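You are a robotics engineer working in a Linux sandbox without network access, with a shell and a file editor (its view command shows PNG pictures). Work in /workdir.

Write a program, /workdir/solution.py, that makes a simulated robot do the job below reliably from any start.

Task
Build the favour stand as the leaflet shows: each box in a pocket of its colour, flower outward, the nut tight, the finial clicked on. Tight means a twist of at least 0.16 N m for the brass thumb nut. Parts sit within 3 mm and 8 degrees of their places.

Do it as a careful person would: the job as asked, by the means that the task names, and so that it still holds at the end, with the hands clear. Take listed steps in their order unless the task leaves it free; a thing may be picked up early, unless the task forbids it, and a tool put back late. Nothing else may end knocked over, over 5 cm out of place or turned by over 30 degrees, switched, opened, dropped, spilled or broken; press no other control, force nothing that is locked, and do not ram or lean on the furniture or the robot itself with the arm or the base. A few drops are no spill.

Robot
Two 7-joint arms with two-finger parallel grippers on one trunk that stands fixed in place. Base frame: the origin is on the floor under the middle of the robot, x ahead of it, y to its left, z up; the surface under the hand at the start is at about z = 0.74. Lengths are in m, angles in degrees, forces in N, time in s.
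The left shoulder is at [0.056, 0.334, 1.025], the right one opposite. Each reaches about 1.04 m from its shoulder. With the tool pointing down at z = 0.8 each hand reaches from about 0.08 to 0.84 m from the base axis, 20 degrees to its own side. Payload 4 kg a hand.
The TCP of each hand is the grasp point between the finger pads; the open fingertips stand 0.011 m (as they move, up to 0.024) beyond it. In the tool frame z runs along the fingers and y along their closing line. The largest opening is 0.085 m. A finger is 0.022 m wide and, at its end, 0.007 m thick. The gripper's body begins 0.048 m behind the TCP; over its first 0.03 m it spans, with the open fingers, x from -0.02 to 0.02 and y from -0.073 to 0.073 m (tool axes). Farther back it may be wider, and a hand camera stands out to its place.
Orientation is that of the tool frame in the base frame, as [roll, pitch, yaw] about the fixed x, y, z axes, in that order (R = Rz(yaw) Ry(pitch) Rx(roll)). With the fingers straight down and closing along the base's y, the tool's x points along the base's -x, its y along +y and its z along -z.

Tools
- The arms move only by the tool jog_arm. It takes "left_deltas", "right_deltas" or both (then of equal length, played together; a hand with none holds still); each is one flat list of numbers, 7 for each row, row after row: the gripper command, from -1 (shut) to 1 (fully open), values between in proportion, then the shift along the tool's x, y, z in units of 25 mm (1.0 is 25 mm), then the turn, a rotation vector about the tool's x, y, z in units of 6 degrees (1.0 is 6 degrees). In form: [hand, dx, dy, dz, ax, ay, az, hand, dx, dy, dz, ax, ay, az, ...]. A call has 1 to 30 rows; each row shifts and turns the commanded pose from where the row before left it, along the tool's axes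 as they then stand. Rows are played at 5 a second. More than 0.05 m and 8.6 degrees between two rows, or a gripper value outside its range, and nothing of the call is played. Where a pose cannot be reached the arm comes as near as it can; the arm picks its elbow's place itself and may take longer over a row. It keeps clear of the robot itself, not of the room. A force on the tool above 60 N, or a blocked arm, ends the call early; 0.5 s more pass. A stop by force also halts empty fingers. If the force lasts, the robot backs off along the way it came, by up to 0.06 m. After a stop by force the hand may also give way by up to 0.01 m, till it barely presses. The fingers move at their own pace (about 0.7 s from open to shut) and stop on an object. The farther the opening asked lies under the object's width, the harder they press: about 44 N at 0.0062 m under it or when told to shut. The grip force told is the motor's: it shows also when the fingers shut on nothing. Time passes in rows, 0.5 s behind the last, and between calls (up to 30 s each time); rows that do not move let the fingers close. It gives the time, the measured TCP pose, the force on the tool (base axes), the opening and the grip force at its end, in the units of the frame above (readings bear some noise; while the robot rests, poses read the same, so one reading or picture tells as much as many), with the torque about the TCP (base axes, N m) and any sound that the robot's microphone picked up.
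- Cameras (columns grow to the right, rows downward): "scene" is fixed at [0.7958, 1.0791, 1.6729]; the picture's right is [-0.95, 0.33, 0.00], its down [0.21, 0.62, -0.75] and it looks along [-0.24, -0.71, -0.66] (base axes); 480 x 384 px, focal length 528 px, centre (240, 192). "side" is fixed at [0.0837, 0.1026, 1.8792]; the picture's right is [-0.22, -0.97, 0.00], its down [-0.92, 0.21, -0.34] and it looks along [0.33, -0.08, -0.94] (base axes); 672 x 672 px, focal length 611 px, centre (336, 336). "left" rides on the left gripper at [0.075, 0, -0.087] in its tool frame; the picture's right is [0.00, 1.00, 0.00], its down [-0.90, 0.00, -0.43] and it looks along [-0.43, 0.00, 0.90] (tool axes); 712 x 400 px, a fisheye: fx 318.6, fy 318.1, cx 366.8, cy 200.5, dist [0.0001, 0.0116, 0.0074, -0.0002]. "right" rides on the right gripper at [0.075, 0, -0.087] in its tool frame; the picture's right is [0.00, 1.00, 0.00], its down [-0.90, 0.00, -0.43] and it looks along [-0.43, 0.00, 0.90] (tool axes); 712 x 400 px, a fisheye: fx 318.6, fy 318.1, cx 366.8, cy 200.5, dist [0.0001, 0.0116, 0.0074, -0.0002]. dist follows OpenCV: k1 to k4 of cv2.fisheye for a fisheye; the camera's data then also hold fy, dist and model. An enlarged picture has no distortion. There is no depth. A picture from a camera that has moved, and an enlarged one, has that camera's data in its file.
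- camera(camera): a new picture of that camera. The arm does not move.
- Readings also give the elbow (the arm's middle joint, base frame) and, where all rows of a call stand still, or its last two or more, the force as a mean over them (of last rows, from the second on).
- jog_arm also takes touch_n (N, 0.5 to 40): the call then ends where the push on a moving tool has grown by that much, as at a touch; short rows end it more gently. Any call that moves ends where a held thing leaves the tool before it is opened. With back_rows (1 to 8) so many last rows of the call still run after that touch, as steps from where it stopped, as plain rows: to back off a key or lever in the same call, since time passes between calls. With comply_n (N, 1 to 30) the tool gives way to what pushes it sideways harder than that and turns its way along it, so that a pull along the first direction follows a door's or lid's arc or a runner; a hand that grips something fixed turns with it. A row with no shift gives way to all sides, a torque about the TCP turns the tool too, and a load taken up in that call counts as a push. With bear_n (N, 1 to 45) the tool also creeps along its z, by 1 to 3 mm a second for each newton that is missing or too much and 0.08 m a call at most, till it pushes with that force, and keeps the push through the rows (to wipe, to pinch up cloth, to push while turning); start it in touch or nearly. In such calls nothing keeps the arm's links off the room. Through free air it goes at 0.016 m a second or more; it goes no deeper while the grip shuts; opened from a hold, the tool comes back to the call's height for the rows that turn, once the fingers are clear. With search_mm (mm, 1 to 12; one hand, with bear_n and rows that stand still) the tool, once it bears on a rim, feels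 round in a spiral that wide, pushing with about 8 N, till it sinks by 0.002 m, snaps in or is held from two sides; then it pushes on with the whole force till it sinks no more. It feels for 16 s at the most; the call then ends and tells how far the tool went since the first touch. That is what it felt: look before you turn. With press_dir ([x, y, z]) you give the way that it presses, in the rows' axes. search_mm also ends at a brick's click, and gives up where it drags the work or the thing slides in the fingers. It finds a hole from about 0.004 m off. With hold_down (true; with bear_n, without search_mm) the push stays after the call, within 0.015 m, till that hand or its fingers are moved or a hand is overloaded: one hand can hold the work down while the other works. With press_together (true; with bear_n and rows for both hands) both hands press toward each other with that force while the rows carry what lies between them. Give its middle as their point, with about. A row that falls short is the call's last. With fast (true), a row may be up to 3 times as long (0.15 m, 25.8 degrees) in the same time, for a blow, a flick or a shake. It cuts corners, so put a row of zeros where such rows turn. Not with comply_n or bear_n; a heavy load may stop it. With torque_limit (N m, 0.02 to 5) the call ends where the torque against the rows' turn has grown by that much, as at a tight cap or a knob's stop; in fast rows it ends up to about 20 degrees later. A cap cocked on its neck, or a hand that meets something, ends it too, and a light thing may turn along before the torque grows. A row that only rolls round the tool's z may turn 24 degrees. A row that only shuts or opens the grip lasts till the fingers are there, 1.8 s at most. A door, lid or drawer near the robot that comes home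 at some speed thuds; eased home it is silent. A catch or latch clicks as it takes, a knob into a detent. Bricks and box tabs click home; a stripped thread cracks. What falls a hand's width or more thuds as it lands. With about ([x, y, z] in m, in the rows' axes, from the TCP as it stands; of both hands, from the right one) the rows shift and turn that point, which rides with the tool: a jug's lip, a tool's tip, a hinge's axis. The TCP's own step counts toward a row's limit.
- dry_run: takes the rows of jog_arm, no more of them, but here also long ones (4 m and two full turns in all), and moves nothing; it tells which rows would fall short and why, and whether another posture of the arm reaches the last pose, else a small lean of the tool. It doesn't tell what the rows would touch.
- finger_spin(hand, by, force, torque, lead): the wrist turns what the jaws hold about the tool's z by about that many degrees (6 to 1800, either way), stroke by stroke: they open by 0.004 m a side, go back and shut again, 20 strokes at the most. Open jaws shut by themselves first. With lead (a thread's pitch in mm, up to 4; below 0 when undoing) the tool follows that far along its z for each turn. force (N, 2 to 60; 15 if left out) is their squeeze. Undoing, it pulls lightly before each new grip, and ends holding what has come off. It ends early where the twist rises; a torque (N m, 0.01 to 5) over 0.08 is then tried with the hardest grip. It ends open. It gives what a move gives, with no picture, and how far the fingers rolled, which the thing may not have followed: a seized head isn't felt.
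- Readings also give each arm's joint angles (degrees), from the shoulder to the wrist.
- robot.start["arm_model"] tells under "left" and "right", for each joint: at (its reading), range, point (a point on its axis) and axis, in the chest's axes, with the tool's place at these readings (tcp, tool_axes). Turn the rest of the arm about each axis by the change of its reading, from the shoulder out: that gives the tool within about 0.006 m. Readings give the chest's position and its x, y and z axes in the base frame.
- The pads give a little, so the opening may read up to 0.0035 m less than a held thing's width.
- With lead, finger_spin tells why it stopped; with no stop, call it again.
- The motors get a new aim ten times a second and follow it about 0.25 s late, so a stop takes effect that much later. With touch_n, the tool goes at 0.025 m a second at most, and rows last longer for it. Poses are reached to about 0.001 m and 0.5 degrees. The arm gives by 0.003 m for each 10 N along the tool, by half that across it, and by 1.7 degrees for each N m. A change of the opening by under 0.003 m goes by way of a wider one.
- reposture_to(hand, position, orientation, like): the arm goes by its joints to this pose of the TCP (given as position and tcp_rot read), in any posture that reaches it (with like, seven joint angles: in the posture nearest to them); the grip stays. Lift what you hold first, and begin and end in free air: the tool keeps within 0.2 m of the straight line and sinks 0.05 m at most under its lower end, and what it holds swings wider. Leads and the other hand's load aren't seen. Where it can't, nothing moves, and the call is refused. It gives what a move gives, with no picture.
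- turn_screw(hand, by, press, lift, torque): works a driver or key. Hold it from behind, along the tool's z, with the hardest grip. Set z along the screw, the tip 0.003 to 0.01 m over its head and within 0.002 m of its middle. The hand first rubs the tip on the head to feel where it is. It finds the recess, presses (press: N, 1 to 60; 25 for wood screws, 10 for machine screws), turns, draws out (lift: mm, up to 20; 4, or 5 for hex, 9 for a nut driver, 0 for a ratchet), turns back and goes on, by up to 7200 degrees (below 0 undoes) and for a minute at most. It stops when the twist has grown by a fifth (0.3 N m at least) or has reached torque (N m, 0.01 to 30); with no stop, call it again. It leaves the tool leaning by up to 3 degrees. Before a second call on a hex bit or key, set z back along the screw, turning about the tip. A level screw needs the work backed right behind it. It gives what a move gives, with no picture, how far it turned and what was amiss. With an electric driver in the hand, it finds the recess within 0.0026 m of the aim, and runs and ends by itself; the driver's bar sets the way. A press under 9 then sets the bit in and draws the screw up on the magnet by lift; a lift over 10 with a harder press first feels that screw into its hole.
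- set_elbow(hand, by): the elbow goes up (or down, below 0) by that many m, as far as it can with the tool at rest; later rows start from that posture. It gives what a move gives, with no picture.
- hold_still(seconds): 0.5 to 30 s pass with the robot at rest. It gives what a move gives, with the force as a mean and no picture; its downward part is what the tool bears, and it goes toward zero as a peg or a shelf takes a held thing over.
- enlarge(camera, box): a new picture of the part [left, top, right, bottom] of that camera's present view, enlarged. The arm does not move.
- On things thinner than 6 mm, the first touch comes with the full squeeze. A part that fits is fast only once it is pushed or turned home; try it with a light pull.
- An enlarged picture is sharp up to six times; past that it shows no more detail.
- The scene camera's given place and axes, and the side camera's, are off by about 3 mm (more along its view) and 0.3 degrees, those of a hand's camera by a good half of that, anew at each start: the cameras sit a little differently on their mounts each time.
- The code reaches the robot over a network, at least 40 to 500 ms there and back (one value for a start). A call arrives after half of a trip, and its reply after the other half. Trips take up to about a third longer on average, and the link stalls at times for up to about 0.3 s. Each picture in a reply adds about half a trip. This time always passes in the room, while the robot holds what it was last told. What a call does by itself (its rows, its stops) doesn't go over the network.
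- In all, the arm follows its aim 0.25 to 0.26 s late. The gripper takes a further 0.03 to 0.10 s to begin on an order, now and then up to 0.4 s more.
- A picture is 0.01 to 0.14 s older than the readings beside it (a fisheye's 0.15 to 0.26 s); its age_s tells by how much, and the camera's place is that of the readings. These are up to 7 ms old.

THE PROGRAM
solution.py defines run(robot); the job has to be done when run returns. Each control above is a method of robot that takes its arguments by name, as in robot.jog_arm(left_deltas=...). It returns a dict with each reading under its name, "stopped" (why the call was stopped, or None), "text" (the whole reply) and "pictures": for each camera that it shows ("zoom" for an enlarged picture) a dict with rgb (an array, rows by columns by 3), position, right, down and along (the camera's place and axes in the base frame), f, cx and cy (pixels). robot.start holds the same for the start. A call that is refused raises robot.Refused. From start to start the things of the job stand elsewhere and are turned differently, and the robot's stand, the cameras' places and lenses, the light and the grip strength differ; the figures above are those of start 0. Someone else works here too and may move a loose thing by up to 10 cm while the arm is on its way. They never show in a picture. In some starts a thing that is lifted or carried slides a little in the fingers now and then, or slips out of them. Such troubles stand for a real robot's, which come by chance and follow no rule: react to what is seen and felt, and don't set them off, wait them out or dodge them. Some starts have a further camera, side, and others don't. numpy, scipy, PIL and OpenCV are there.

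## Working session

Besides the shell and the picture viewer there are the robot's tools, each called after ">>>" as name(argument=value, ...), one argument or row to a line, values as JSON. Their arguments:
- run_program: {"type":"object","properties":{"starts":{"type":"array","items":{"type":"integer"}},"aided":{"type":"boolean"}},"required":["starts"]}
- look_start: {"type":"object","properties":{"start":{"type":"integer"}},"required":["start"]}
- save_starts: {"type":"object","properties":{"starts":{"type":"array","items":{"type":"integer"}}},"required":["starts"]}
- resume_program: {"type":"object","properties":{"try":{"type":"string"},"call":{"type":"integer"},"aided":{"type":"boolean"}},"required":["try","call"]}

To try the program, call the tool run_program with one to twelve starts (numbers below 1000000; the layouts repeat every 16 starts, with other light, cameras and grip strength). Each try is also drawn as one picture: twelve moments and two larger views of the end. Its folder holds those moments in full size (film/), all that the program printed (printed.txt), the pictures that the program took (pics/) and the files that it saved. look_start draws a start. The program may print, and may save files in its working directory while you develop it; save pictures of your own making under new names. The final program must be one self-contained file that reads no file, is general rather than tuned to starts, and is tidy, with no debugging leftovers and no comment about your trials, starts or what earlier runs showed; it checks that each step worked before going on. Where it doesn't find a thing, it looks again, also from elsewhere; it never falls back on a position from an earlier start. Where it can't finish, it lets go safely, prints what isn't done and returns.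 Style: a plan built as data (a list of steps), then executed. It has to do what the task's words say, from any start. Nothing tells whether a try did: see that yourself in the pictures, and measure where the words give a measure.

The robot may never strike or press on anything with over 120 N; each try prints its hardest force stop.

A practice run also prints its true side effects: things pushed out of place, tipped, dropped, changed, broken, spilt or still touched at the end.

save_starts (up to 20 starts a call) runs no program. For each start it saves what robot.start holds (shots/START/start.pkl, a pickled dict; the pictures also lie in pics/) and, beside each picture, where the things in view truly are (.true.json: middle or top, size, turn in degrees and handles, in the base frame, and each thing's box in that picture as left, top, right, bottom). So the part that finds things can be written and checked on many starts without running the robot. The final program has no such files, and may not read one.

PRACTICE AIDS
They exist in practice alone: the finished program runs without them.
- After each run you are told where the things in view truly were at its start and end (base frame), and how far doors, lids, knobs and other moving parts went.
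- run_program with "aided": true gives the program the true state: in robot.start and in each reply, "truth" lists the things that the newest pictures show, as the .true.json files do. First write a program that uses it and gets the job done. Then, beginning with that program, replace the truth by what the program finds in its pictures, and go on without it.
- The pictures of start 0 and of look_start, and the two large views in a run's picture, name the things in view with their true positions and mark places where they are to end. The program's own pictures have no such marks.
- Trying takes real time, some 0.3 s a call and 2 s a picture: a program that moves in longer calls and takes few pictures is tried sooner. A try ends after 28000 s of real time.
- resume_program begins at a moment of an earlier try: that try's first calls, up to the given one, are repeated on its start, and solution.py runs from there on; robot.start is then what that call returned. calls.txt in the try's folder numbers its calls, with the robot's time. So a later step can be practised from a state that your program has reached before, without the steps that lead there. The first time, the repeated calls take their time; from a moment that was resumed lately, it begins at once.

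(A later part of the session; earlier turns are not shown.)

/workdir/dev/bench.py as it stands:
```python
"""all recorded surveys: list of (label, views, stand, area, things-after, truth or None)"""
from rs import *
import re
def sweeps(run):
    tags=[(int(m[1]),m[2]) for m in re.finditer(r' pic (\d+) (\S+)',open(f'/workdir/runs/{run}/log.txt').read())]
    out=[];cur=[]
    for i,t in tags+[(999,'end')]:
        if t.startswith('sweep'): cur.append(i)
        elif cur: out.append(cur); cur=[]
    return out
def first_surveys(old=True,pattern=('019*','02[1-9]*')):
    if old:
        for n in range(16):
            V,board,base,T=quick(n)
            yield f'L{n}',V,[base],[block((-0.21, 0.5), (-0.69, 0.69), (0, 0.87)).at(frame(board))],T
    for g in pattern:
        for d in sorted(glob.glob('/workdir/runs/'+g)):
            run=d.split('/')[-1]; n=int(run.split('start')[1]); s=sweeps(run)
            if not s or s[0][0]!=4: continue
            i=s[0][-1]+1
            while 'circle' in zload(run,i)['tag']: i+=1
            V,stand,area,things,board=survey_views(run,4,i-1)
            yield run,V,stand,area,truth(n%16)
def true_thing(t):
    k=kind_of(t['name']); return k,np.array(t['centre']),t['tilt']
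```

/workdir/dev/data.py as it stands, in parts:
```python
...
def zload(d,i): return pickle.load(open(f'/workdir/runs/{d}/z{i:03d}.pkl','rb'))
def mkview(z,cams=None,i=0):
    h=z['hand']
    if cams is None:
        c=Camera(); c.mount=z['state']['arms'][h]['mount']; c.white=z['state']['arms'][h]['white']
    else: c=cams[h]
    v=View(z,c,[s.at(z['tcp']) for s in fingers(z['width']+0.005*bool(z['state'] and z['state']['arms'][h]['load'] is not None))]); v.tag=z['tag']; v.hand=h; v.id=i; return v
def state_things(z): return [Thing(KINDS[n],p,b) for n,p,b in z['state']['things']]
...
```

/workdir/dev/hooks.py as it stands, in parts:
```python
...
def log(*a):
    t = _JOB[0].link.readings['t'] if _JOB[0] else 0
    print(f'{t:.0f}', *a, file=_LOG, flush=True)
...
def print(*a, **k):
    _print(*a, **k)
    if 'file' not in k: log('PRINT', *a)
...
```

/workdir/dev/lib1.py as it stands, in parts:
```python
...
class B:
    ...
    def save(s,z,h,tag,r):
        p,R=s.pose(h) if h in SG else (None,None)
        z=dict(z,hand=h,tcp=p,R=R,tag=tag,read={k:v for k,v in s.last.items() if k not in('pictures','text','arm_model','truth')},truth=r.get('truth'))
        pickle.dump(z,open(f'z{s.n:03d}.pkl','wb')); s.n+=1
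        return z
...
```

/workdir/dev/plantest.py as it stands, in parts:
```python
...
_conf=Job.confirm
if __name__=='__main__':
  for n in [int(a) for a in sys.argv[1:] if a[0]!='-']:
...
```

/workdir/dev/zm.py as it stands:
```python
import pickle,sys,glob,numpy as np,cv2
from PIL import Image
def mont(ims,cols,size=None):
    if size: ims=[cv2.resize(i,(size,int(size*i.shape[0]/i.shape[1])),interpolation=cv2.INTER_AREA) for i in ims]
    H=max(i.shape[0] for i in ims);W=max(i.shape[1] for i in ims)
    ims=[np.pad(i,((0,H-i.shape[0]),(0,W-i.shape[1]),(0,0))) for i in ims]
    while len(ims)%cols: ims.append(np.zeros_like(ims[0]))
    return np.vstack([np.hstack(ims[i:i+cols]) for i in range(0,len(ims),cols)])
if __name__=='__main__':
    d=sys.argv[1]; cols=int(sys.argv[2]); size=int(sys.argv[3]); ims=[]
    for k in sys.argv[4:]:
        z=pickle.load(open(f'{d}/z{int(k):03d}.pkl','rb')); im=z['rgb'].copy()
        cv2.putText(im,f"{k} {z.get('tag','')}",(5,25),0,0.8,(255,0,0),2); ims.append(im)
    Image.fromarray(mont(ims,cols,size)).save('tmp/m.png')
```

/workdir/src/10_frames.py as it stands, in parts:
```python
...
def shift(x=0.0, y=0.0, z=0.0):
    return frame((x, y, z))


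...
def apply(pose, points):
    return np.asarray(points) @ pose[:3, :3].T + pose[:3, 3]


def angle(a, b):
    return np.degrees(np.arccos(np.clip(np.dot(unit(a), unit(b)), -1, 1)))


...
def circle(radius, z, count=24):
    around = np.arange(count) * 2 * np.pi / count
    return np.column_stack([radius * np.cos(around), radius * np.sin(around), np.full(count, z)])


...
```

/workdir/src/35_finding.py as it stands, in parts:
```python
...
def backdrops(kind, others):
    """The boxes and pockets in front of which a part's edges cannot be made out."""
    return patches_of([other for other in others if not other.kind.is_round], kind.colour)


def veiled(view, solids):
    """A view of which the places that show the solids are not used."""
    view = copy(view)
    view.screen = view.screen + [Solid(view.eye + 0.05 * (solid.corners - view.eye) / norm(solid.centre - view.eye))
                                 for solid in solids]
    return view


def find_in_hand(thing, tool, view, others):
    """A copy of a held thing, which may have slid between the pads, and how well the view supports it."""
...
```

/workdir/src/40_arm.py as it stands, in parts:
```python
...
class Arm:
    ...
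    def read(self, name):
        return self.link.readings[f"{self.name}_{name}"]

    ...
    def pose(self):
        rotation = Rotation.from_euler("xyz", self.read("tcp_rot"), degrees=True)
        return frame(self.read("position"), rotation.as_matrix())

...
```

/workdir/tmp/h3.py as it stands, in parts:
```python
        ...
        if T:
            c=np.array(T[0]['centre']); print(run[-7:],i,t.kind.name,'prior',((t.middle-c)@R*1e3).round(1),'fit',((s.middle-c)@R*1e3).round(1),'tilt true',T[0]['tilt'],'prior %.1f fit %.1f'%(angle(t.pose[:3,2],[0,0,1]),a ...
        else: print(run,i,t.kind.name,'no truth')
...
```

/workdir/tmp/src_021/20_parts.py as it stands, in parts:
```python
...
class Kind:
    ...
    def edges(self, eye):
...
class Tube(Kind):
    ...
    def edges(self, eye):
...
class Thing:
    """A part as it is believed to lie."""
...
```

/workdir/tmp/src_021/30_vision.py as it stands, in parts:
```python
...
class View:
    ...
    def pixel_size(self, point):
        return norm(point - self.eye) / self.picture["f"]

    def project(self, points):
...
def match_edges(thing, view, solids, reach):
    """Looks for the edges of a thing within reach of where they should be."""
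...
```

```bash
cd /workdir; grep -n -E "PRINT|CHOOSE|EXAMINE|LOWER|SEAT_LOAD|CONFIRM|hand |LOOKOUT|thud|FOUND" runs/026_start49/log.txt | cut -c1-230 | sed -n 1,200p | tail -75
```

```text
226:392 EXAMINE cpu 0.1 True mint box[0.4113, 0.2501, 0.7709]t0.0y10
232:400 LOOKOUT cpu 0.0 [0.0, 0.0, 0.0]
238:405    hand mint box 56 [-2.2, 1.4, 2.4] [0.9, 2.0, 1.2] sup 0.96
241:411 LOWER cpu 0.0 True err [-1.05, 0.47, 0.35]
242:411 SEAT_LOAD cpu 0.3 True
247:414 CONFIRM cpu 0.0 mint box[0.4878, -0.1348, 0.785]t0.5y46 misfit [1.2, 1.0]
248:414 CHOOSE cpu 2.0 left mint box[0.4134, 0.1904, 0.7709]t0.0y-27 grasp 1 cost 2.6 open 0.062 -> [0.342, 0.012, 0.762] True
255:424 EXAMINE cpu 0.1 True mint box[0.4138, 0.1902, 0.771]t0.0y-27
261:432 LOOKOUT cpu 0.0 [0.0, 0.0, 0.0]
267:438    hand mint box 60 [-0.3, 1.4, 2.8] [0.8, 0.9, 0.4] sup 1.0
270:444 LOWER cpu 0.0 True err [-0.67, -0.03, 0.12]
271:444 SEAT_LOAD cpu 0.2 True
276:446 CONFIRM cpu 0.0 mint box[0.3413, 0.011, 0.7854]t2.1y-136 misfit [0.9, 2.5]
277:446 CHOOSE cpu 1.3 right mint box[0.2712, 0.2024, 0.7708]t0.0y-47 grasp 1 cost 3.4 open 0.062 -> [0.342, -0.134, 0.762] True
285:458 EXAMINE cpu 0.1 True mint box[0.2714, 0.2026, 0.771]t0.0y-45
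291:465 LOOKOUT cpu 0.0 [-0.035, 0.0, 0.01]
297:470    hand mint box 64 [-1.5, 0.2, 2.9] [-0.0, 0.4, -0.4] sup 0.98
300:476 LOWER cpu 0.0 True err [-0.29, -0.36, -3.21]
301:476 SEAT_LOAD cpu 0.3 True
306:479 CONFIRM cpu 0.0 mint box[0.3424, -0.1332, 0.7858]t2.2y-46 misfit [1.0, 2.6]
307:479 CHOOSE cpu 0.7 left mint box[0.2162, 0.0857, 0.767]t20.1y88 grasp 22 cost 4.3 open 0.062 -> [0.487, 0.012, 0.762] True
314:487 EXAMINE cpu 0.1 True mint box[0.2168, 0.0859, 0.7673]t19.2y88
320:494 LOOKOUT cpu 0.0 [0.0, 0.0, 0.0]
326:498    hand mint box 68 [-0.1, 0.8, 0.4] [0.2, -3.2, -0.6] sup 0.91
329:504 LOWER cpu 0.0 True err [-0.09, -0.37, 0.39]
330:504 SEAT_LOAD cpu 0.3 True
335:507 CONFIRM cpu 0.0 mint box[0.4881, 0.0123, 0.785]t0.2y135 misfit [0.8, 0.3]
336:507 CHOOSE cpu 0.8 right long pillar[0.494, -0.5884, 0.7775]t0.0y89 grasp 0 cost 1.9 open 0.048 -> [0.414, -0.061, 0.762] True
345:519 EXAMINE cpu 0.2 True long pillar[0.4938, -0.587, 0.7774]t0.0y-148
351:527 LOOKOUT cpu 0.0 [0.0, 0.0, 0.0]
359:538    hand long pillar 73 [-1.4, -0.7, 0.2] [0.2, -0.2, -0.2] sup 1.0
363:550 LOWER cpu 0.0 True err [0.77, -0.97, -1.52]
364:550 SEAT_LOAD cpu 0.4 True
369:553 CONFIRM cpu 0.0 long pillar[0.4137, -0.0612, 0.7984]t0.2y10 misfit [2.0, 0.3]
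370:553 CHOOSE cpu 0.6 right upper tier[0.5598, -0.3142, 0.7619]t5.1y89 grasp 3 cost 0.5 open 0.046 -> [0.412, -0.06, 0.837] True
376:557 EXAMINE cpu 0.1 True upper tier[0.5597, -0.3136, 0.7609]t5.0y-91
382:564 LOOKOUT cpu 0.0 [0.0, 0.0, 0.0]
388:569    hand upper tier 77 [-0.5, -0.1, 0.5] [0.5, 0.1, 0.4] sup 1.0
393:597 LOWER cpu 0.0 True err [2.92, 0.18, -0.82]
394:597 SEAT_LOAD cpu 0.3 True
399:600 CONFIRM cpu 0.0 upper tier[0.4145, -0.0603, 0.8499]t0.1y0 misfit [2.0, 0.9]
400:600 CHOOSE cpu 0.7 right short collar[0.2162, -0.458, 0.7636]t17.7y91 grasp 0 cost 5.3 open 0.048 -> [0.412, -0.06, 0.863] True
407:606 EXAMINE cpu 0.2 True short collar[0.2177, -0.4576, 0.7624]t18.3y92
413:615 LOOKOUT cpu 0.0 [0.0, 0.0, 0.0]
419:621    hand short collar 82 [-0.8, -0.4, -1.3] [0.0, 2.2, -0.1] sup 0.98
423:630 LOWER cpu 0.0 True err [0.68, -0.68, -1.71]
424:630 SEAT_LOAD cpu 0.5 True
429:633 CONFIRM cpu 0.1 short collar[0.4134, -0.0613, 0.8821]t0.2y29 misfit [1.5, 0.2]
430:633 CHOOSE cpu 0.4 right nut[0.5159, -0.4776, 0.7556]t178.3y-136 grasp 0 cost 3.5 open 0.046 -> [0.413, -0.06, 0.909] True
437:638 EXAMINE cpu 0.1 True nut[0.5154, -0.4788, 0.7531]t0.0y-15
443:645 LOOKOUT cpu 0.0 [0.0, 0.0, 0.0]
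449:650    hand nut 87 [-1.7, -1.1, 2.8] [-0.1, -3.6, 0.0] sup 0.68
453:672 LOWER cpu 0.0 False err [3.33, -0.14, 16.73]
459:674    hand nut 89 [-0.1, 0.2, 0.3] [-0.2, -1.3, -0.5] sup 0.69
464:694 LOWER cpu 0.0 True err [-7.82, -10.27, -4.38]
465:694 SEAT_LOAD cpu 0.9 True
470:697 PRINT Looking again: the nut does not sit in its place.
502:754 FOUND 6 cpu 9.2 nut[0.3925, -0.0806, 0.8496]t9.5y93 pink box[0.3234, -0.2834, 0.7709]t0.0y31 pink box[0.3943, 0.4173, 0.7629]t0.0y49 pink box[0.217, -0.1244, 0.7675]t15.3y121 pink box[0.2216, -0.3596, 0.7678]t17.4y-6 finia
503:754 CHOOSE cpu 0.5 right nut[0.3925, -0.0806, 0.8496]t9.5y93 grasp 1 cost 8.4 open 0.046 -> [0.413, -0.061, 0.909] True
509:769 EXAMINE cpu 0.1 True nut[0.3915, -0.0806, 0.8486]t12.0y-72
515:777 LOOKOUT cpu 0.0 [0.0, 0.0, 0.0]
521:780    hand nut 106 [-1.9, 0.8, 1.9] [0.6, -2.1, -0.1] sup 0.82
524:790    . 348 jog_ r 4 {'bear_n': 6, 'search_mm': 3} [0.4069, -0.0668, 0.9272]   [31, 12, -4, 123, -6, 20, 16] F [0.8, -0.3, 0.3] Tz 0.01 w 0.0287 32.9 stopped in row 4 (right hand): it sank and bears again, or is held from two
526:792 LOWER cpu 0.0 True err [1.1, -0.66, -4.94]
527:792 SEAT_LOAD cpu 0.3 True
532:794 PRINT Looking again: the nut does not sit in its place.
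563:847 FOUND 6 cpu 12.2 nut[0.4145, -0.0607, 0.9055]t1.3y86 pink box[0.3233, -0.2836, 0.7709]t0.0y31 pink box[0.3939, 0.418, 0.7604]t0.6y49 pink box[0.2169, -0.1245, 0.7671]t15.1y121 pink box[0.2214, -0.3596, 0.7677]t16.9y-6 fini
590:904 FOUND 6 cpu 19.5 nut[0.4138, -0.062, 0.9043]t51.4y169 pink box[0.3234, -0.2836, 0.7709]t0.0y31 pink box[0.3942, 0.4175, 0.7627]t0.0y49 pink box[0.217, -0.124, 0.7678]t15.2y122 pink box[0.2214, -0.3598, 0.7678]t16.9y-6 fini
616:969 FOUND 6 cpu 18.9 nut[0.4143, -0.0609, 0.9055]t2.4y86 pink box[0.3234, -0.2835, 0.7709]t0.0y31 pink box[0.3941, 0.4174, 0.7627]t0.0y49 pink box[0.217, -0.1242, 0.7677]t14.7y123 pink box[0.2217, -0.3602, 0.768]t16.4y-5 finia
617:969 PRINT Looking again: no short collar was found.
645:1036 FOUND 6 cpu 10.3 nut[0.4143, -0.0608, 0.9054]t0.2y86 pink box[0.3234, -0.2836, 0.7709]t0.0y31 pink box[0.394, 0.4173, 0.7629]t0.0y49 pink box[0.217, -0.1242, 0.7675]t14.9y121 pink box[0.2212, -0.3596, 0.7672]t18.1y-5 fini
673:1096 FOUND 6 cpu 21.3 nut[0.4145, -0.0607, 0.9058]t3.4y89 pink box[0.3234, -0.2835, 0.7709]t0.0y31 pink box[0.394, 0.4173, 0.7628]t0.0y49 pink box[0.2168, -0.124, 0.7681]t15.0y122 pink box[0.2214, -0.3598, 0.7676]t17.4y-5 fini
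698:1159 FOUND 6 cpu 20.0 nut[0.4144, -0.0607, 0.9057]t2.4y88 pink box[0.3234, -0.2837, 0.7709]t0.0y31 pink box[0.3941, 0.4175, 0.7627]t0.0y49 pink box[0.2169, -0.1237, 0.7681]t14.6y122 pink box[0.2214, -0.3603, 0.7674]t17.0y-5 fi
699:1159 PRINT Looking again: no short collar was found.
700:1159 PRINT Not done: the short collar on the rod; the nut on the stud; the nut tight; four pink boxes in the pink pockets; the finial clicked on; a last look, and the hands clear.
```

View /workdir/runs/026_start49/film.png

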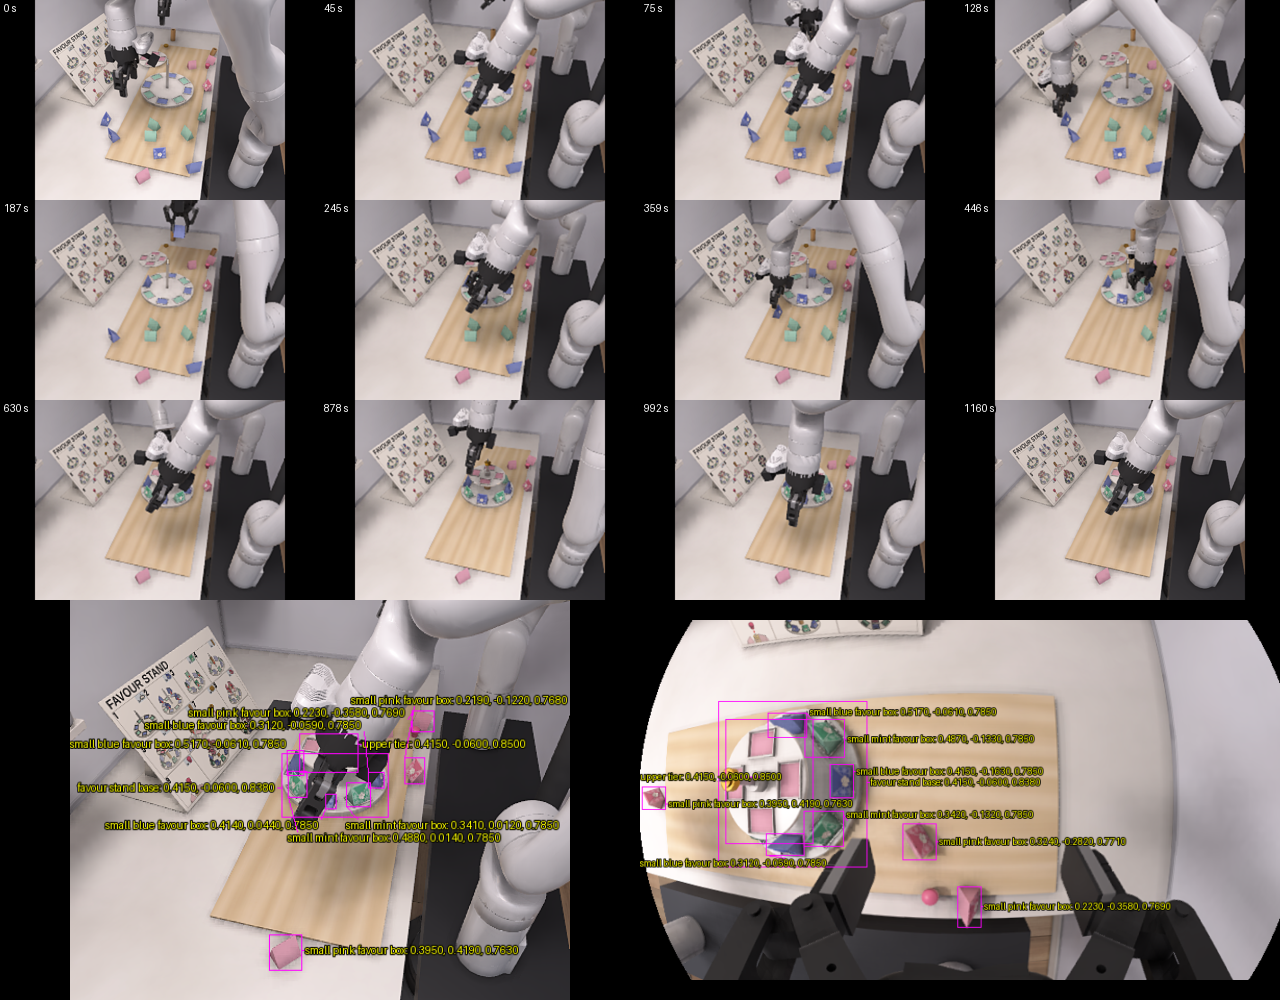

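```bash
cd /workdir; sed -n '437,472p;503,533p' runs/026_start49/log.txt | cut -c1-260; dev/py dev/zm.py runs/026_start49 4 400 87 89 90 105 106 107 104 103
```

```text
638 EXAMINE cpu 0.1 True nut[0.5154, -0.4788, 0.7531]t0.0y-15
640    . 283 jog_ r 3  [0.5153, -0.4789, 0.8137]   [-18, 38, 0, 98, 0, 42, 107] F [0.1, 0.1, -0.3] Tz -0.04 w 0.0463 0.1  
642    . 284 jog_ r 3 {'touch_n': 5} [0.5151, -0.4782, 0.7744]   [-18, 43, 0, 99, 0, 37, 107] F [-0.5, 0.6, 0.5] Tz 0.02 w 0.0463 0.1  
643    . 285 jog_ r 1  [0.5151, -0.4782, 0.7747]   [-18, 43, 0, 99, 0, 37, 107] F [0.0, -0.5, -0.3] Tz 0.0 w 0.0289 32.4  
645    . 286 jog_ r 5  [0.5147, -0.479, 0.836]   [-18, 36, 0, 96, 0, 46, 107] F [0.6, 0.1, -0.8] Tz 0.04 w 0.0289 32.1  
645 PICK_UP cpu 0.0 
645 LOOKOUT cpu 0.0 [0.0, 0.0, 0.0]
647    . 287 repo r   [0.5197, -0.2506, 0.9569] [0.1, 0.4, 0.6] 0 [9, 25, 0, 90, 0, 63, 132] F [-0.3, 0.2, 0.2] Tz 0.01 w 0.0289 32.2  
650    . 288 repo r   [0.4125, -0.0599, 0.9757] [-0.1, 0.7, 0.3] 0 [37, 22, 0, 92, 0, 65, 156] F [1.0, -0.5, 0.0] Tz -0.01 w 0.0289 32.2  
650    pic 86 put/seat_load
650    fit base 12 [86] d [0.01, 0.33, 0.0] [-0.0, 0.0, -0.0] sup 0.87 113
650    pic 87 seat_load/check_load
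650    hand nut 87 [-1.7, -1.1, 2.8] [-0.1, -3.6, 0.0] sup 0.68
652    . 291 jog_ r 2  [0.4117, -0.0591, 0.9782]   [36, 24, 0, 88, -1, 70, 158] F [-0.6, -0.1, 0.4] Tz -0.01 w 0.0289 32.3  
654    . 292 jog_ r 8 {'touch_n': 4} [0.412, -0.0596, 0.9564]   [35, 25, -1, 90, 0, 67, 157] F [-1.1, -0.1, 0.1] Tz 0.0 w 0.0289 32.2 stopped in row 8 (right hand): the force on the tool changed by as much as was asked; the  
672    . 293 jog_ r 4 {'bear_n': 6, 'search_mm': 3} [0.415, -0.0597, 0.9555]   [33, 25, -4, 90, 0, 66, 156] F [-0.3, 2.1, 4.2] Tz 0.0 w 0.0289 32.2  {'the right tool went since the first touch': [0.003, -0.0001, -0.0003]}
672 LOWER cpu 0.0 False err [3.33, -0.14, 16.73]
673    . 294 jog_ r 3  [0.4144, -0.0613, 0.9762]   [33, 24, -4, 88, 0, 70, 156] F [0.5, -0.6, -0.9] Tz -0.02 w 0.0289 31.9  
674    . 295 jog_ r 2  [0.4116, -0.0623, 0.9738]   [34, 22, -4, 92, 2, 65, 156] F [0.1, 0.2, -0.4] Tz 0.0 w 0.0289 32.3  
674    pic 88 put/seat_load
674    fit base 12 [88] d [0.11, -0.26, 0.0] [-0.0, 0.0, -0.0] sup 0.85 115
674    pic 89 seat_load/check_load
674    hand nut 89 [-0.1, 0.2, 0.3] [-0.2, -1.3, -0.5] sup 0.69
676    . 298 jog_ r 2  [0.4113, -0.0617, 0.9766]   [33, 25, -4, 87, 1, 72, 156] F [0.0, -0.5, -0.4] Tz 0.02 w 0.0289 31.8  
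678    . 299 jog_ r 8 {'touch_n': 4} [0.4115, -0.0625, 0.9561]   [33, 26, -5, 89, 1, 69, 156] F [-0.8, -0.1, 0.1] Tz -0.03 w 0.0289 31.5 stopped in row 6 (right hand): the force on the tool changed by as much as was asked; the  
693    . 300 jog_ r 4 {'bear_n': 6, 'search_mm': 3} [0.4032, -0.0701, 0.9294]   [31, 26, -6, 94, 2, 63, 156] F [-0.3, -0.8, 1.2] Tz -0.03 w 0.0289 32.0 stopped in row 4 (right hand): it sank and bears again, or is held from two sides; the com {'the right tool 
694    . 301 jog_ r 4 {'touch_n': 4} [0.4041, -0.0699, 0.9347]   [31, 26, -6, 94, 1, 64, 155] F [0.1, 0.2, -0.2] Tz 0.03 w 0.0289 32.3  
694 LOWER cpu 0.0 True err [-7.82, -10.27, -4.38]
694 SEAT_LOAD cpu 0.9 True
695    . 302 jog_ r 1  [0.404, -0.0699, 0.9345]   [31, 26, -6, 94, 1, 64, 155] F [0.0, -0.2, -0.2] Tz -0.02 w 0.0403 0.0  
697    . 303 jog_ r 4  [0.4088, -0.0681, 0.9942]   [30, 23, -7, 86, 1, 74, 155] F [0.2, 1.1, -0.1] Tz -0.04 w 0.04 0.0  
697    pic 90 put/confirm
697    fit nut 1 [90] d [0.65, 1.41, 0.55] [-0.4, 0.4, -0.9] sup 0.21 24
697 PRINT Looking again: the nut does not sit in its place.
698    . 305 jog_ r 1  [0.4088, -0.0681, 0.9939]   [30, 23, -7, 86, 1, 74, 155] F [0.8, -0.4, -0.6] Tz 0.06 w 0.0514 0.3  
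699    . 306 jog_ r 2  [0.4088, -0.0681, 0.994]   [30, 23, -7, 86, 1, 74, 155] F [-0.2, -0.2, 0.4] Tz 0.0 w 0.0514 0.1  
754 CHOOSE cpu 0.5 right nut[0.3925, -0.0806, 0.8496]t9.5y93 grasp 1 cost 8.4 open 0.046 -> [0.413, -0.061, 0.909] True
768    . 334 repo r   [0.3812, -0.0943, 0.9327] [-0.3, 0.3, 0.3] 2 [30, 12, -2, 116, -4, 38, 17] F [-0.4, 0.9, 0.1] Tz -0.02 w 0.0855 0.2  
769    . 335 jog_ r 1  [0.3812, -0.0946, 0.9328]   [30, 12, -2, 116, -4, 38, 17] F [1.0, -0.1, 0.8] Tz 0.0 w 0.0459 0.0  
769    pic 103 put/examine
769    pic 104 put/examine
769    fit nut 1 [104] d [-1.02, 0.03, -1.06] [3.8, 4.1, -14.9] sup 0.91 23
769 EXAMINE cpu 0.1 True nut[0.3915, -0.0806, 0.8486]t12.0y-72
771    . 338 jog_ r 5  [0.384, -0.0938, 0.9112]   [29, 15, -1, 118, -11, 34, 9] F [0.0, 0.0, -0.4] Tz 0.01 w 0.0459 0.0  
774    . 339 jog_ r 4 {'touch_n': 5} [0.3892, -0.0852, 0.8723]   [29, 20, -2, 120, -12, 27, 10] F [0.0, -0.1, 0.3] Tz -0.01 w 0.0459 0.0  
775    . 340 jog_ r 1  [0.3891, -0.0856, 0.8726]   [29, 20, -2, 120, -12, 27, 10] F [-0.5, -1.1, 2.3] Tz 0.0 w 0.0287 33.3  
777    . 341 jog_ r 4  [0.3906, -0.0853, 0.9341]   [30, 14, -1, 115, -9, 39, 7] F [-0.4, 0.7, -0.8] Tz 0.04 w 0.0287 33.2  
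777 PICK_UP cpu 0.0 
777 LOOKOUT cpu 0.0 [0.0, 0.0, 0.0]
778    . 342 repo r   [0.3894, -0.0842, 0.9838] [-0.2, -0.2, -0.0] 0 [31, 9, 0, 109, -8, 48, 5] F [-0.6, -0.6, -0.2] Tz -0.04 w 0.0287 32.8  
780    . 343 repo r   [0.4063, -0.0671, 0.9766] [-0.1, -0.1, -0.2] 3 [31, 8, -3, 116, -6, 33, 15] F [0.2, 0.7, 0.2] Tz -0.01 w 0.0287 33.5  
780    pic 105 put/seat_load
780    fit base 12 [105] d [-0.19, -0.0, -0.0] [0.0, -0.0, 0.5] sup 0.83 75
780    pic 106 seat_load/check_load
780    hand nut 106 [-1.9, 0.8, 1.9] [0.6, -2.1, -0.1] sup 0.82
782    . 346 jog_ r 2  [0.406, -0.0665, 0.9793]   [31, 7, -3, 117, -6, 31, 15] F [0.4, -0.4, -0.2] Tz 0.01 w 0.0287 32.9  
783    . 347 jog_ r 8 {'touch_n': 4} [0.4064, -0.066, 0.9707]   [30, 8, -3, 118, -6, 29, 15] F [0.7, 0.1, 0.1] Tz 0.0 w 0.0287 32.9 stopped in row 2 (right hand): the force on the tool changed by as much as was asked; the  
790    . 348 jog_ r 4 {'bear_n': 6, 'search_mm': 3} [0.4069, -0.0668, 0.9272]   [31, 12, -4, 123, -6, 20, 16] F [0.8, -0.3, 0.3] Tz 0.01 w 0.0287 32.9 stopped in row 4 (right hand): it sank and bears again, or is held from two sides; the com {'the right tool w
792    . 349 jog_ r 6 {'touch_n': 4} [0.4071, -0.0667, 0.9347]   [30, 11, -4, 122, -7, 22, 16] F [0.3, -0.5, -1.5] Tz -0.03 w 0.0287 33.2  
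792 LOWER cpu 0.0 True err [1.1, -0.66, -4.94]
792 SEAT_LOAD cpu 0.3 True
793    . 350 jog_ r 1  [0.4075, -0.0667, 0.9355]   [30, 11, -4, 122, -7, 22, 16] F [-0.3, 0.2, 0.2] Tz 0.03 w 0.0406 0.2  
794    . 351 jog_ r 4  [0.3897, -0.0839, 0.99]   [28, 3, -4, 120, -7, 32, 17] F [-0.1, 0.5, 1.1] Tz 0.05 w 0.0406 0.1  
794    pic 107 put/confirm
794    fit nut 1 [107] d [1.94, 0.24, -7.25] [-0.2, 0.1, -0.5] sup 1.0 24
794 PRINT Looking again: the nut does not sit in its place.
796    . 353 jog_ r 1  [0.3899, -0.0839, 0.9896]   [28, 3, -4, 120, -7, 32, 17] F [-0.1, 0.5, -0.9] Tz -0.01 w 0.0522 0.0  
```

View /workdir/tmp/m.png

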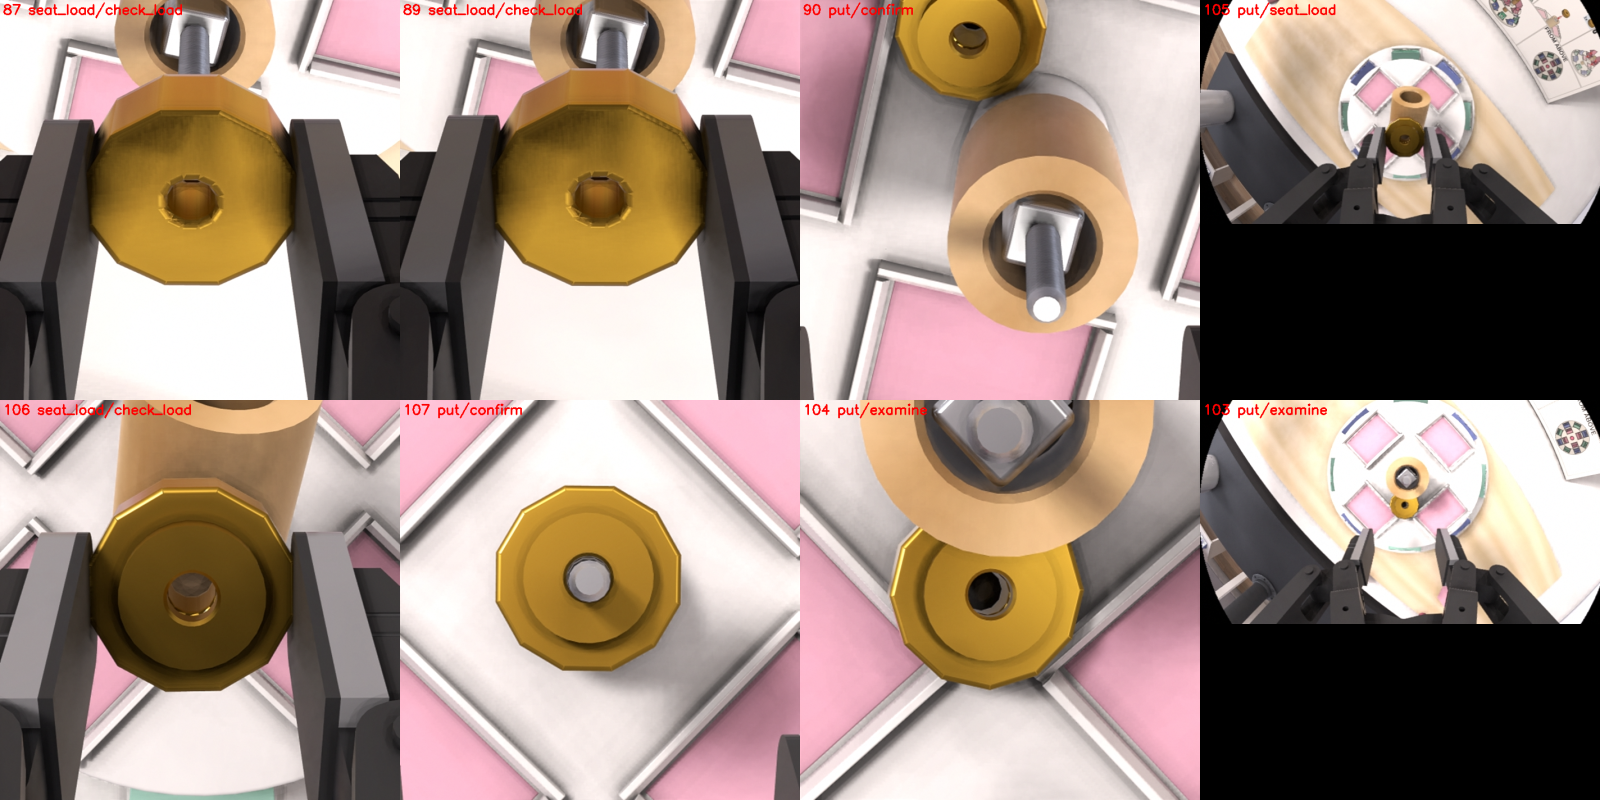

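```bash
cd /workdir; cat > tmp/h4.py <<'E'
from bench import *
import collections
def held(pat='026_*'):
  S=[]
  for d in sorted(glob.glob('/workdir/runs/'+pat)):
    run=d.split('/')[-1]; L=open(d+'/log.txt').read()
    for i in map(int,re.findall(r'pic (\d+) \w+/check_load',L)):
        z=zload(run,i); th=state_things(z); t=th[z['state']['arms'][z['hand']]['load']]
        T=[x for x in (z['truth'] or [])+(zload(run,i-1)['truth'] or []) if norm(np.subtract(x['centre'],t.middle))<0.02 and t.kind.name.split()[-1] in x['name']]
        S.append((run,i,z,th,t,T[0] if T else None))
  return S
if __name__=='__main__':
    S=held(); O=collections.defaultdict(list)
    for run,i,z,th,t,T in S:
        if not T or not isinstance(t.kind,Box): continue
        c=np.array(T['centre'])
        v=mkview(z,i=i); tt=Thing(t.kind,shift(*(c-t.middle))@t.pose); others=[o for o in th if o is not t]
        s,a=find_in_hand(t,z['tcp'],v,others); R=z['tcp'][:3,:3]
        print(run[-2:],i,t.kind.name[:4],z['hand'][0],'prior',((t.middle-c)@R*1e3).round(1),'fit',((s.middle-c)@R*1e3).round(1),'tilt',T['tilt'],'prior %.1f fit %.1f'%(angle(t.pose[:3,2],[0,0,1]),angle(s.pose[:3,2],[0,0,1])),round(a,2))
        m=match_edges(tt,veiled(v,backdrops(t.kind,others)),[],0.002)
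        P=apply(inv(z['tcp']),m.points); N=m.normals@z['tcp'][:3,:3]; Q=apply(inv(tt.pose),m.points)
        for p,q,n,o,cc in zip(P,Q,N,m.offsets,m.contrast):
            key=('side' if abs(n[1])>0.7 else 'ridge' if q[2]>0.04 else 'foot')+(' pad' if abs(n[1])>0.7 and p[2]<0.022 and abs(p[0])<0.02 else '')
            if cc>0.3: O[key].append(o*1e3)
    print({k:(len(o),np.percentile(o,[20,50,80]).round(2).tolist()) for k,o in sorted(O.items())})
    print(v.pixel_size(t.middle),z['rgb'].shape)
E
dev/py tmp/h4.py
```

```text
46 24 blue l prior [-0.1  0.4  0.7] fit [-2.   1.1  1. ] tilt 0 prior 0.2 fit 0.1 0.97
46 41 blue l prior [-0.1 -0.3 -0.5] fit [-1.8 -0.4  1. ] tilt 0 prior 0.1 fit 1.1 1.0
46 45 blue l prior [ 1.2 -0.1  0.1] fit [-1.2  1.2  0.8] tilt 2 prior 0.1 fit 2.4 1.0
46 61 blue r prior [-0.7 -0.2 -0.2] fit [-2.5 -0.1  0.1] tilt 0 prior 0.2 fit 0.7 0.96
46 64 blue r prior [-1.2  0.3  0.2] fit [-2.5  0.8  1.6] tilt 1 prior 0.2 fit 0.6 1.0
46 68 mint r prior [-0.7 -0.2  0. ] fit [-1.9 -0.1  0.4] tilt 0 prior 0.1 fit 0.4 0.95
46 72 mint r prior [-2.5 -0.2  0.4] fit [-2.1 -0.4  1.2] tilt 0 prior 0.3 fit 0.5 0.98
46 76 mint l prior [-0.7 -0.3 -0.6] fit [-2.1  0.7  0.9] tilt 0 prior 0.2 fit 0.6 0.99
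46 80 mint r prior [-1.1  0.2 -0.7] fit [-3.3 -0.5  2.4] tilt 1 prior 0.2 fit 1.6 0.97
46 119 pink r prior [-1.6  0.4 -0.6] fit [-3.1  0.8  1.3] tilt 3 prior 0.1 fit 2.0 0.98
46 123 pink r prior [-1.2 -0.7  1.4] fit [-3.6 -0.8  1.8] tilt 1 prior 0.3 fit 0.0 1.0
46 127 pink r prior [-2.5 -0.2  1.1] fit [-2.6 -0.8  1.7] tilt 0 prior 0.1 fit 2.1 0.95
46 131 pink l prior [-1.2 -0.  -0.7] fit [-0.9  0.4  1.5] tilt 0 prior 0.2 fit 0.7 0.95
49 24 blue l prior [-0.2 -0.4 -0.6] fit [-1.7 -0.1  2.9] tilt 0 prior 0.1 fit 1.1 0.96
49 28 blue l prior [-1.  -0.1 -0.3] fit [-0.9  0.8  3.2] tilt 1 prior 0.2 fit 1.6 0.98
49 32 blue l prior [-2.2 -0.4  2.4] fit [-3.3  0.3  3.1] tilt 1 prior 0.3 fit 1.9 1.0
49 36 blue r prior [-0.6 -0.2  1.8] fit [-3.4 -0.9  4.4] tilt 1 prior 0.0 fit 7.4 0.96
49 37 blue r prior [-3.1 -1.3  5.3] fit [-3.6 -1.2  5.9] tilt 7 prior 0.2 fit 1.0 0.99
49 52 blue l prior [-0.7  0.2  0.3] fit [-1.8  1.6  2.6] tilt 0 prior 0.1 fit 0.7 1.0
49 56 mint l prior [-0.1 -0.2 -0. ] fit [-2.3  1.2  2.4] tilt 0 prior 0.2 fit 2.1 0.96
49 60 mint l prior [-0.8 -0.1  0.2] fit [-1.1  1.3  3. ] tilt 0 prior 0.3 fit 1.1 1.0
49 64 mint r prior [-1.   0.2 -0.4] fit [-2.5  0.4  2.5] tilt 0 prior 0.1 fit 0.4 0.98
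49 68 mint l prior [-1.2  0.6  0.5] fit [-1.2  1.4  0.9] tilt 1 prior 0.2 fit 3.2 0.91
51 24 blue l prior [-0.3 -0.2  0.2] fit [-2.3 -0.1  2.6] tilt 1 prior 0.0 fit 1.6 0.99
51 28 blue l prior [-1.5 -0.3  0.4] fit [-2.3 -1.2  2.4] tilt 0 prior 0.1 fit 1.5 0.95
51 32 blue r prior [-2.  -0.4  0.5] fit [-2.5 -0.1  2.1] tilt 0 prior 0.1 fit 0.6 0.98
51 36 blue l prior [ 1.3  0.5 -4.5] fit [-1.2 -0.7  2.8] tilt 3 prior 0.1 fit 2.6 1.0
51 53 mint l prior [-0.5 -0.2 -0.1] fit [-2.4 -1.3  2.7] tilt 0 prior 0.2 fit 0.7 1.0
51 57 mint r prior [-0.7 -0.4  0.3] fit [-1.6  0.4  2. ] tilt 1 prior 0.0 fit 1.0 1.0
51 61 mint l prior [-1.2 -0.3 -5.4] fit [-1.3  0.2  1.4] tilt 4 prior 0.2 fit 4.4 0.95
51 65 mint l prior [-1.5 -0.3  0.2] fit [-1.4 -0.4  2.9] tilt 0 prior 0.1 fit 0.4 1.0
51 92 pink r prior [-0.7  0.6  0.2] fit [-1.6  1.6  2.2] tilt 1 prior 0.4 fit 1.2 0.98
51 96 pink r prior [-0.4  0.2 -6.7] fit [-2.4  0.4  0.7] tilt 2 prior 0.1 fit 0.6 0.99
51 100 pink r prior [-1.1 -0.2  0.6] fit [-1.1 -1.6  1.3] tilt 1 prior 0.2 fit 0.8 1.0
51 104 pink l prior [-1.   0.4 -1.5] fit [-1.6 -1.   1.8] tilt 1 prior 0.4 fit 1.5 0.98
{'foot': (190, [-1.42, -0.86, -0.41]), 'ridge': (267, [-0.5, 0.39, 1.0]), 'side': (132, [-1.09, -0.29, 0.34]), 'side pad': (290, [-1.68, -0.79, 0.08])}
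0.0002590499134172879 (712, 712, 3)
```

```bash
cd /workdir; cat > tmp/h5.py <<'E'
from h4 import *
from zm import mont
from PIL import Image
ims=[]
want=[tuple(a.split(':')) for a in sys.argv[1:]]
for run,i,z,th,t,T in held():
    if (run[-2:],str(i)) not in want: continue
    v=mkview(z,i=i); s,a=find_in_hand(t,z['tcp'],v,[o for o in th if o is not t])
    im=(255*(z['rgb']/255.)**0.7).astype(np.uint8)
    for tt,col in ((t,(255,255,0)),(s,(255,0,0))):
        for e in tt.kind.edges(apply(inv(tt.pose),v.eye)):
            for q in v.project(apply(tt.pose,e.points)): cv2.circle(im,tuple(q.round().astype(int)),2,col,-1)
    cv2.putText(im,f'{run[-2:]}:{i} {a:.2f}',(5,20),0,0.7,(255,0,0),2)
    ims.append(im)
Image.fromarray(mont(ims,2)).save('/workdir/tmp/m.png')
E
dev/py tmp/h5.py 49:24 51:53 49:87 46:123
```

```text
(no output)
```

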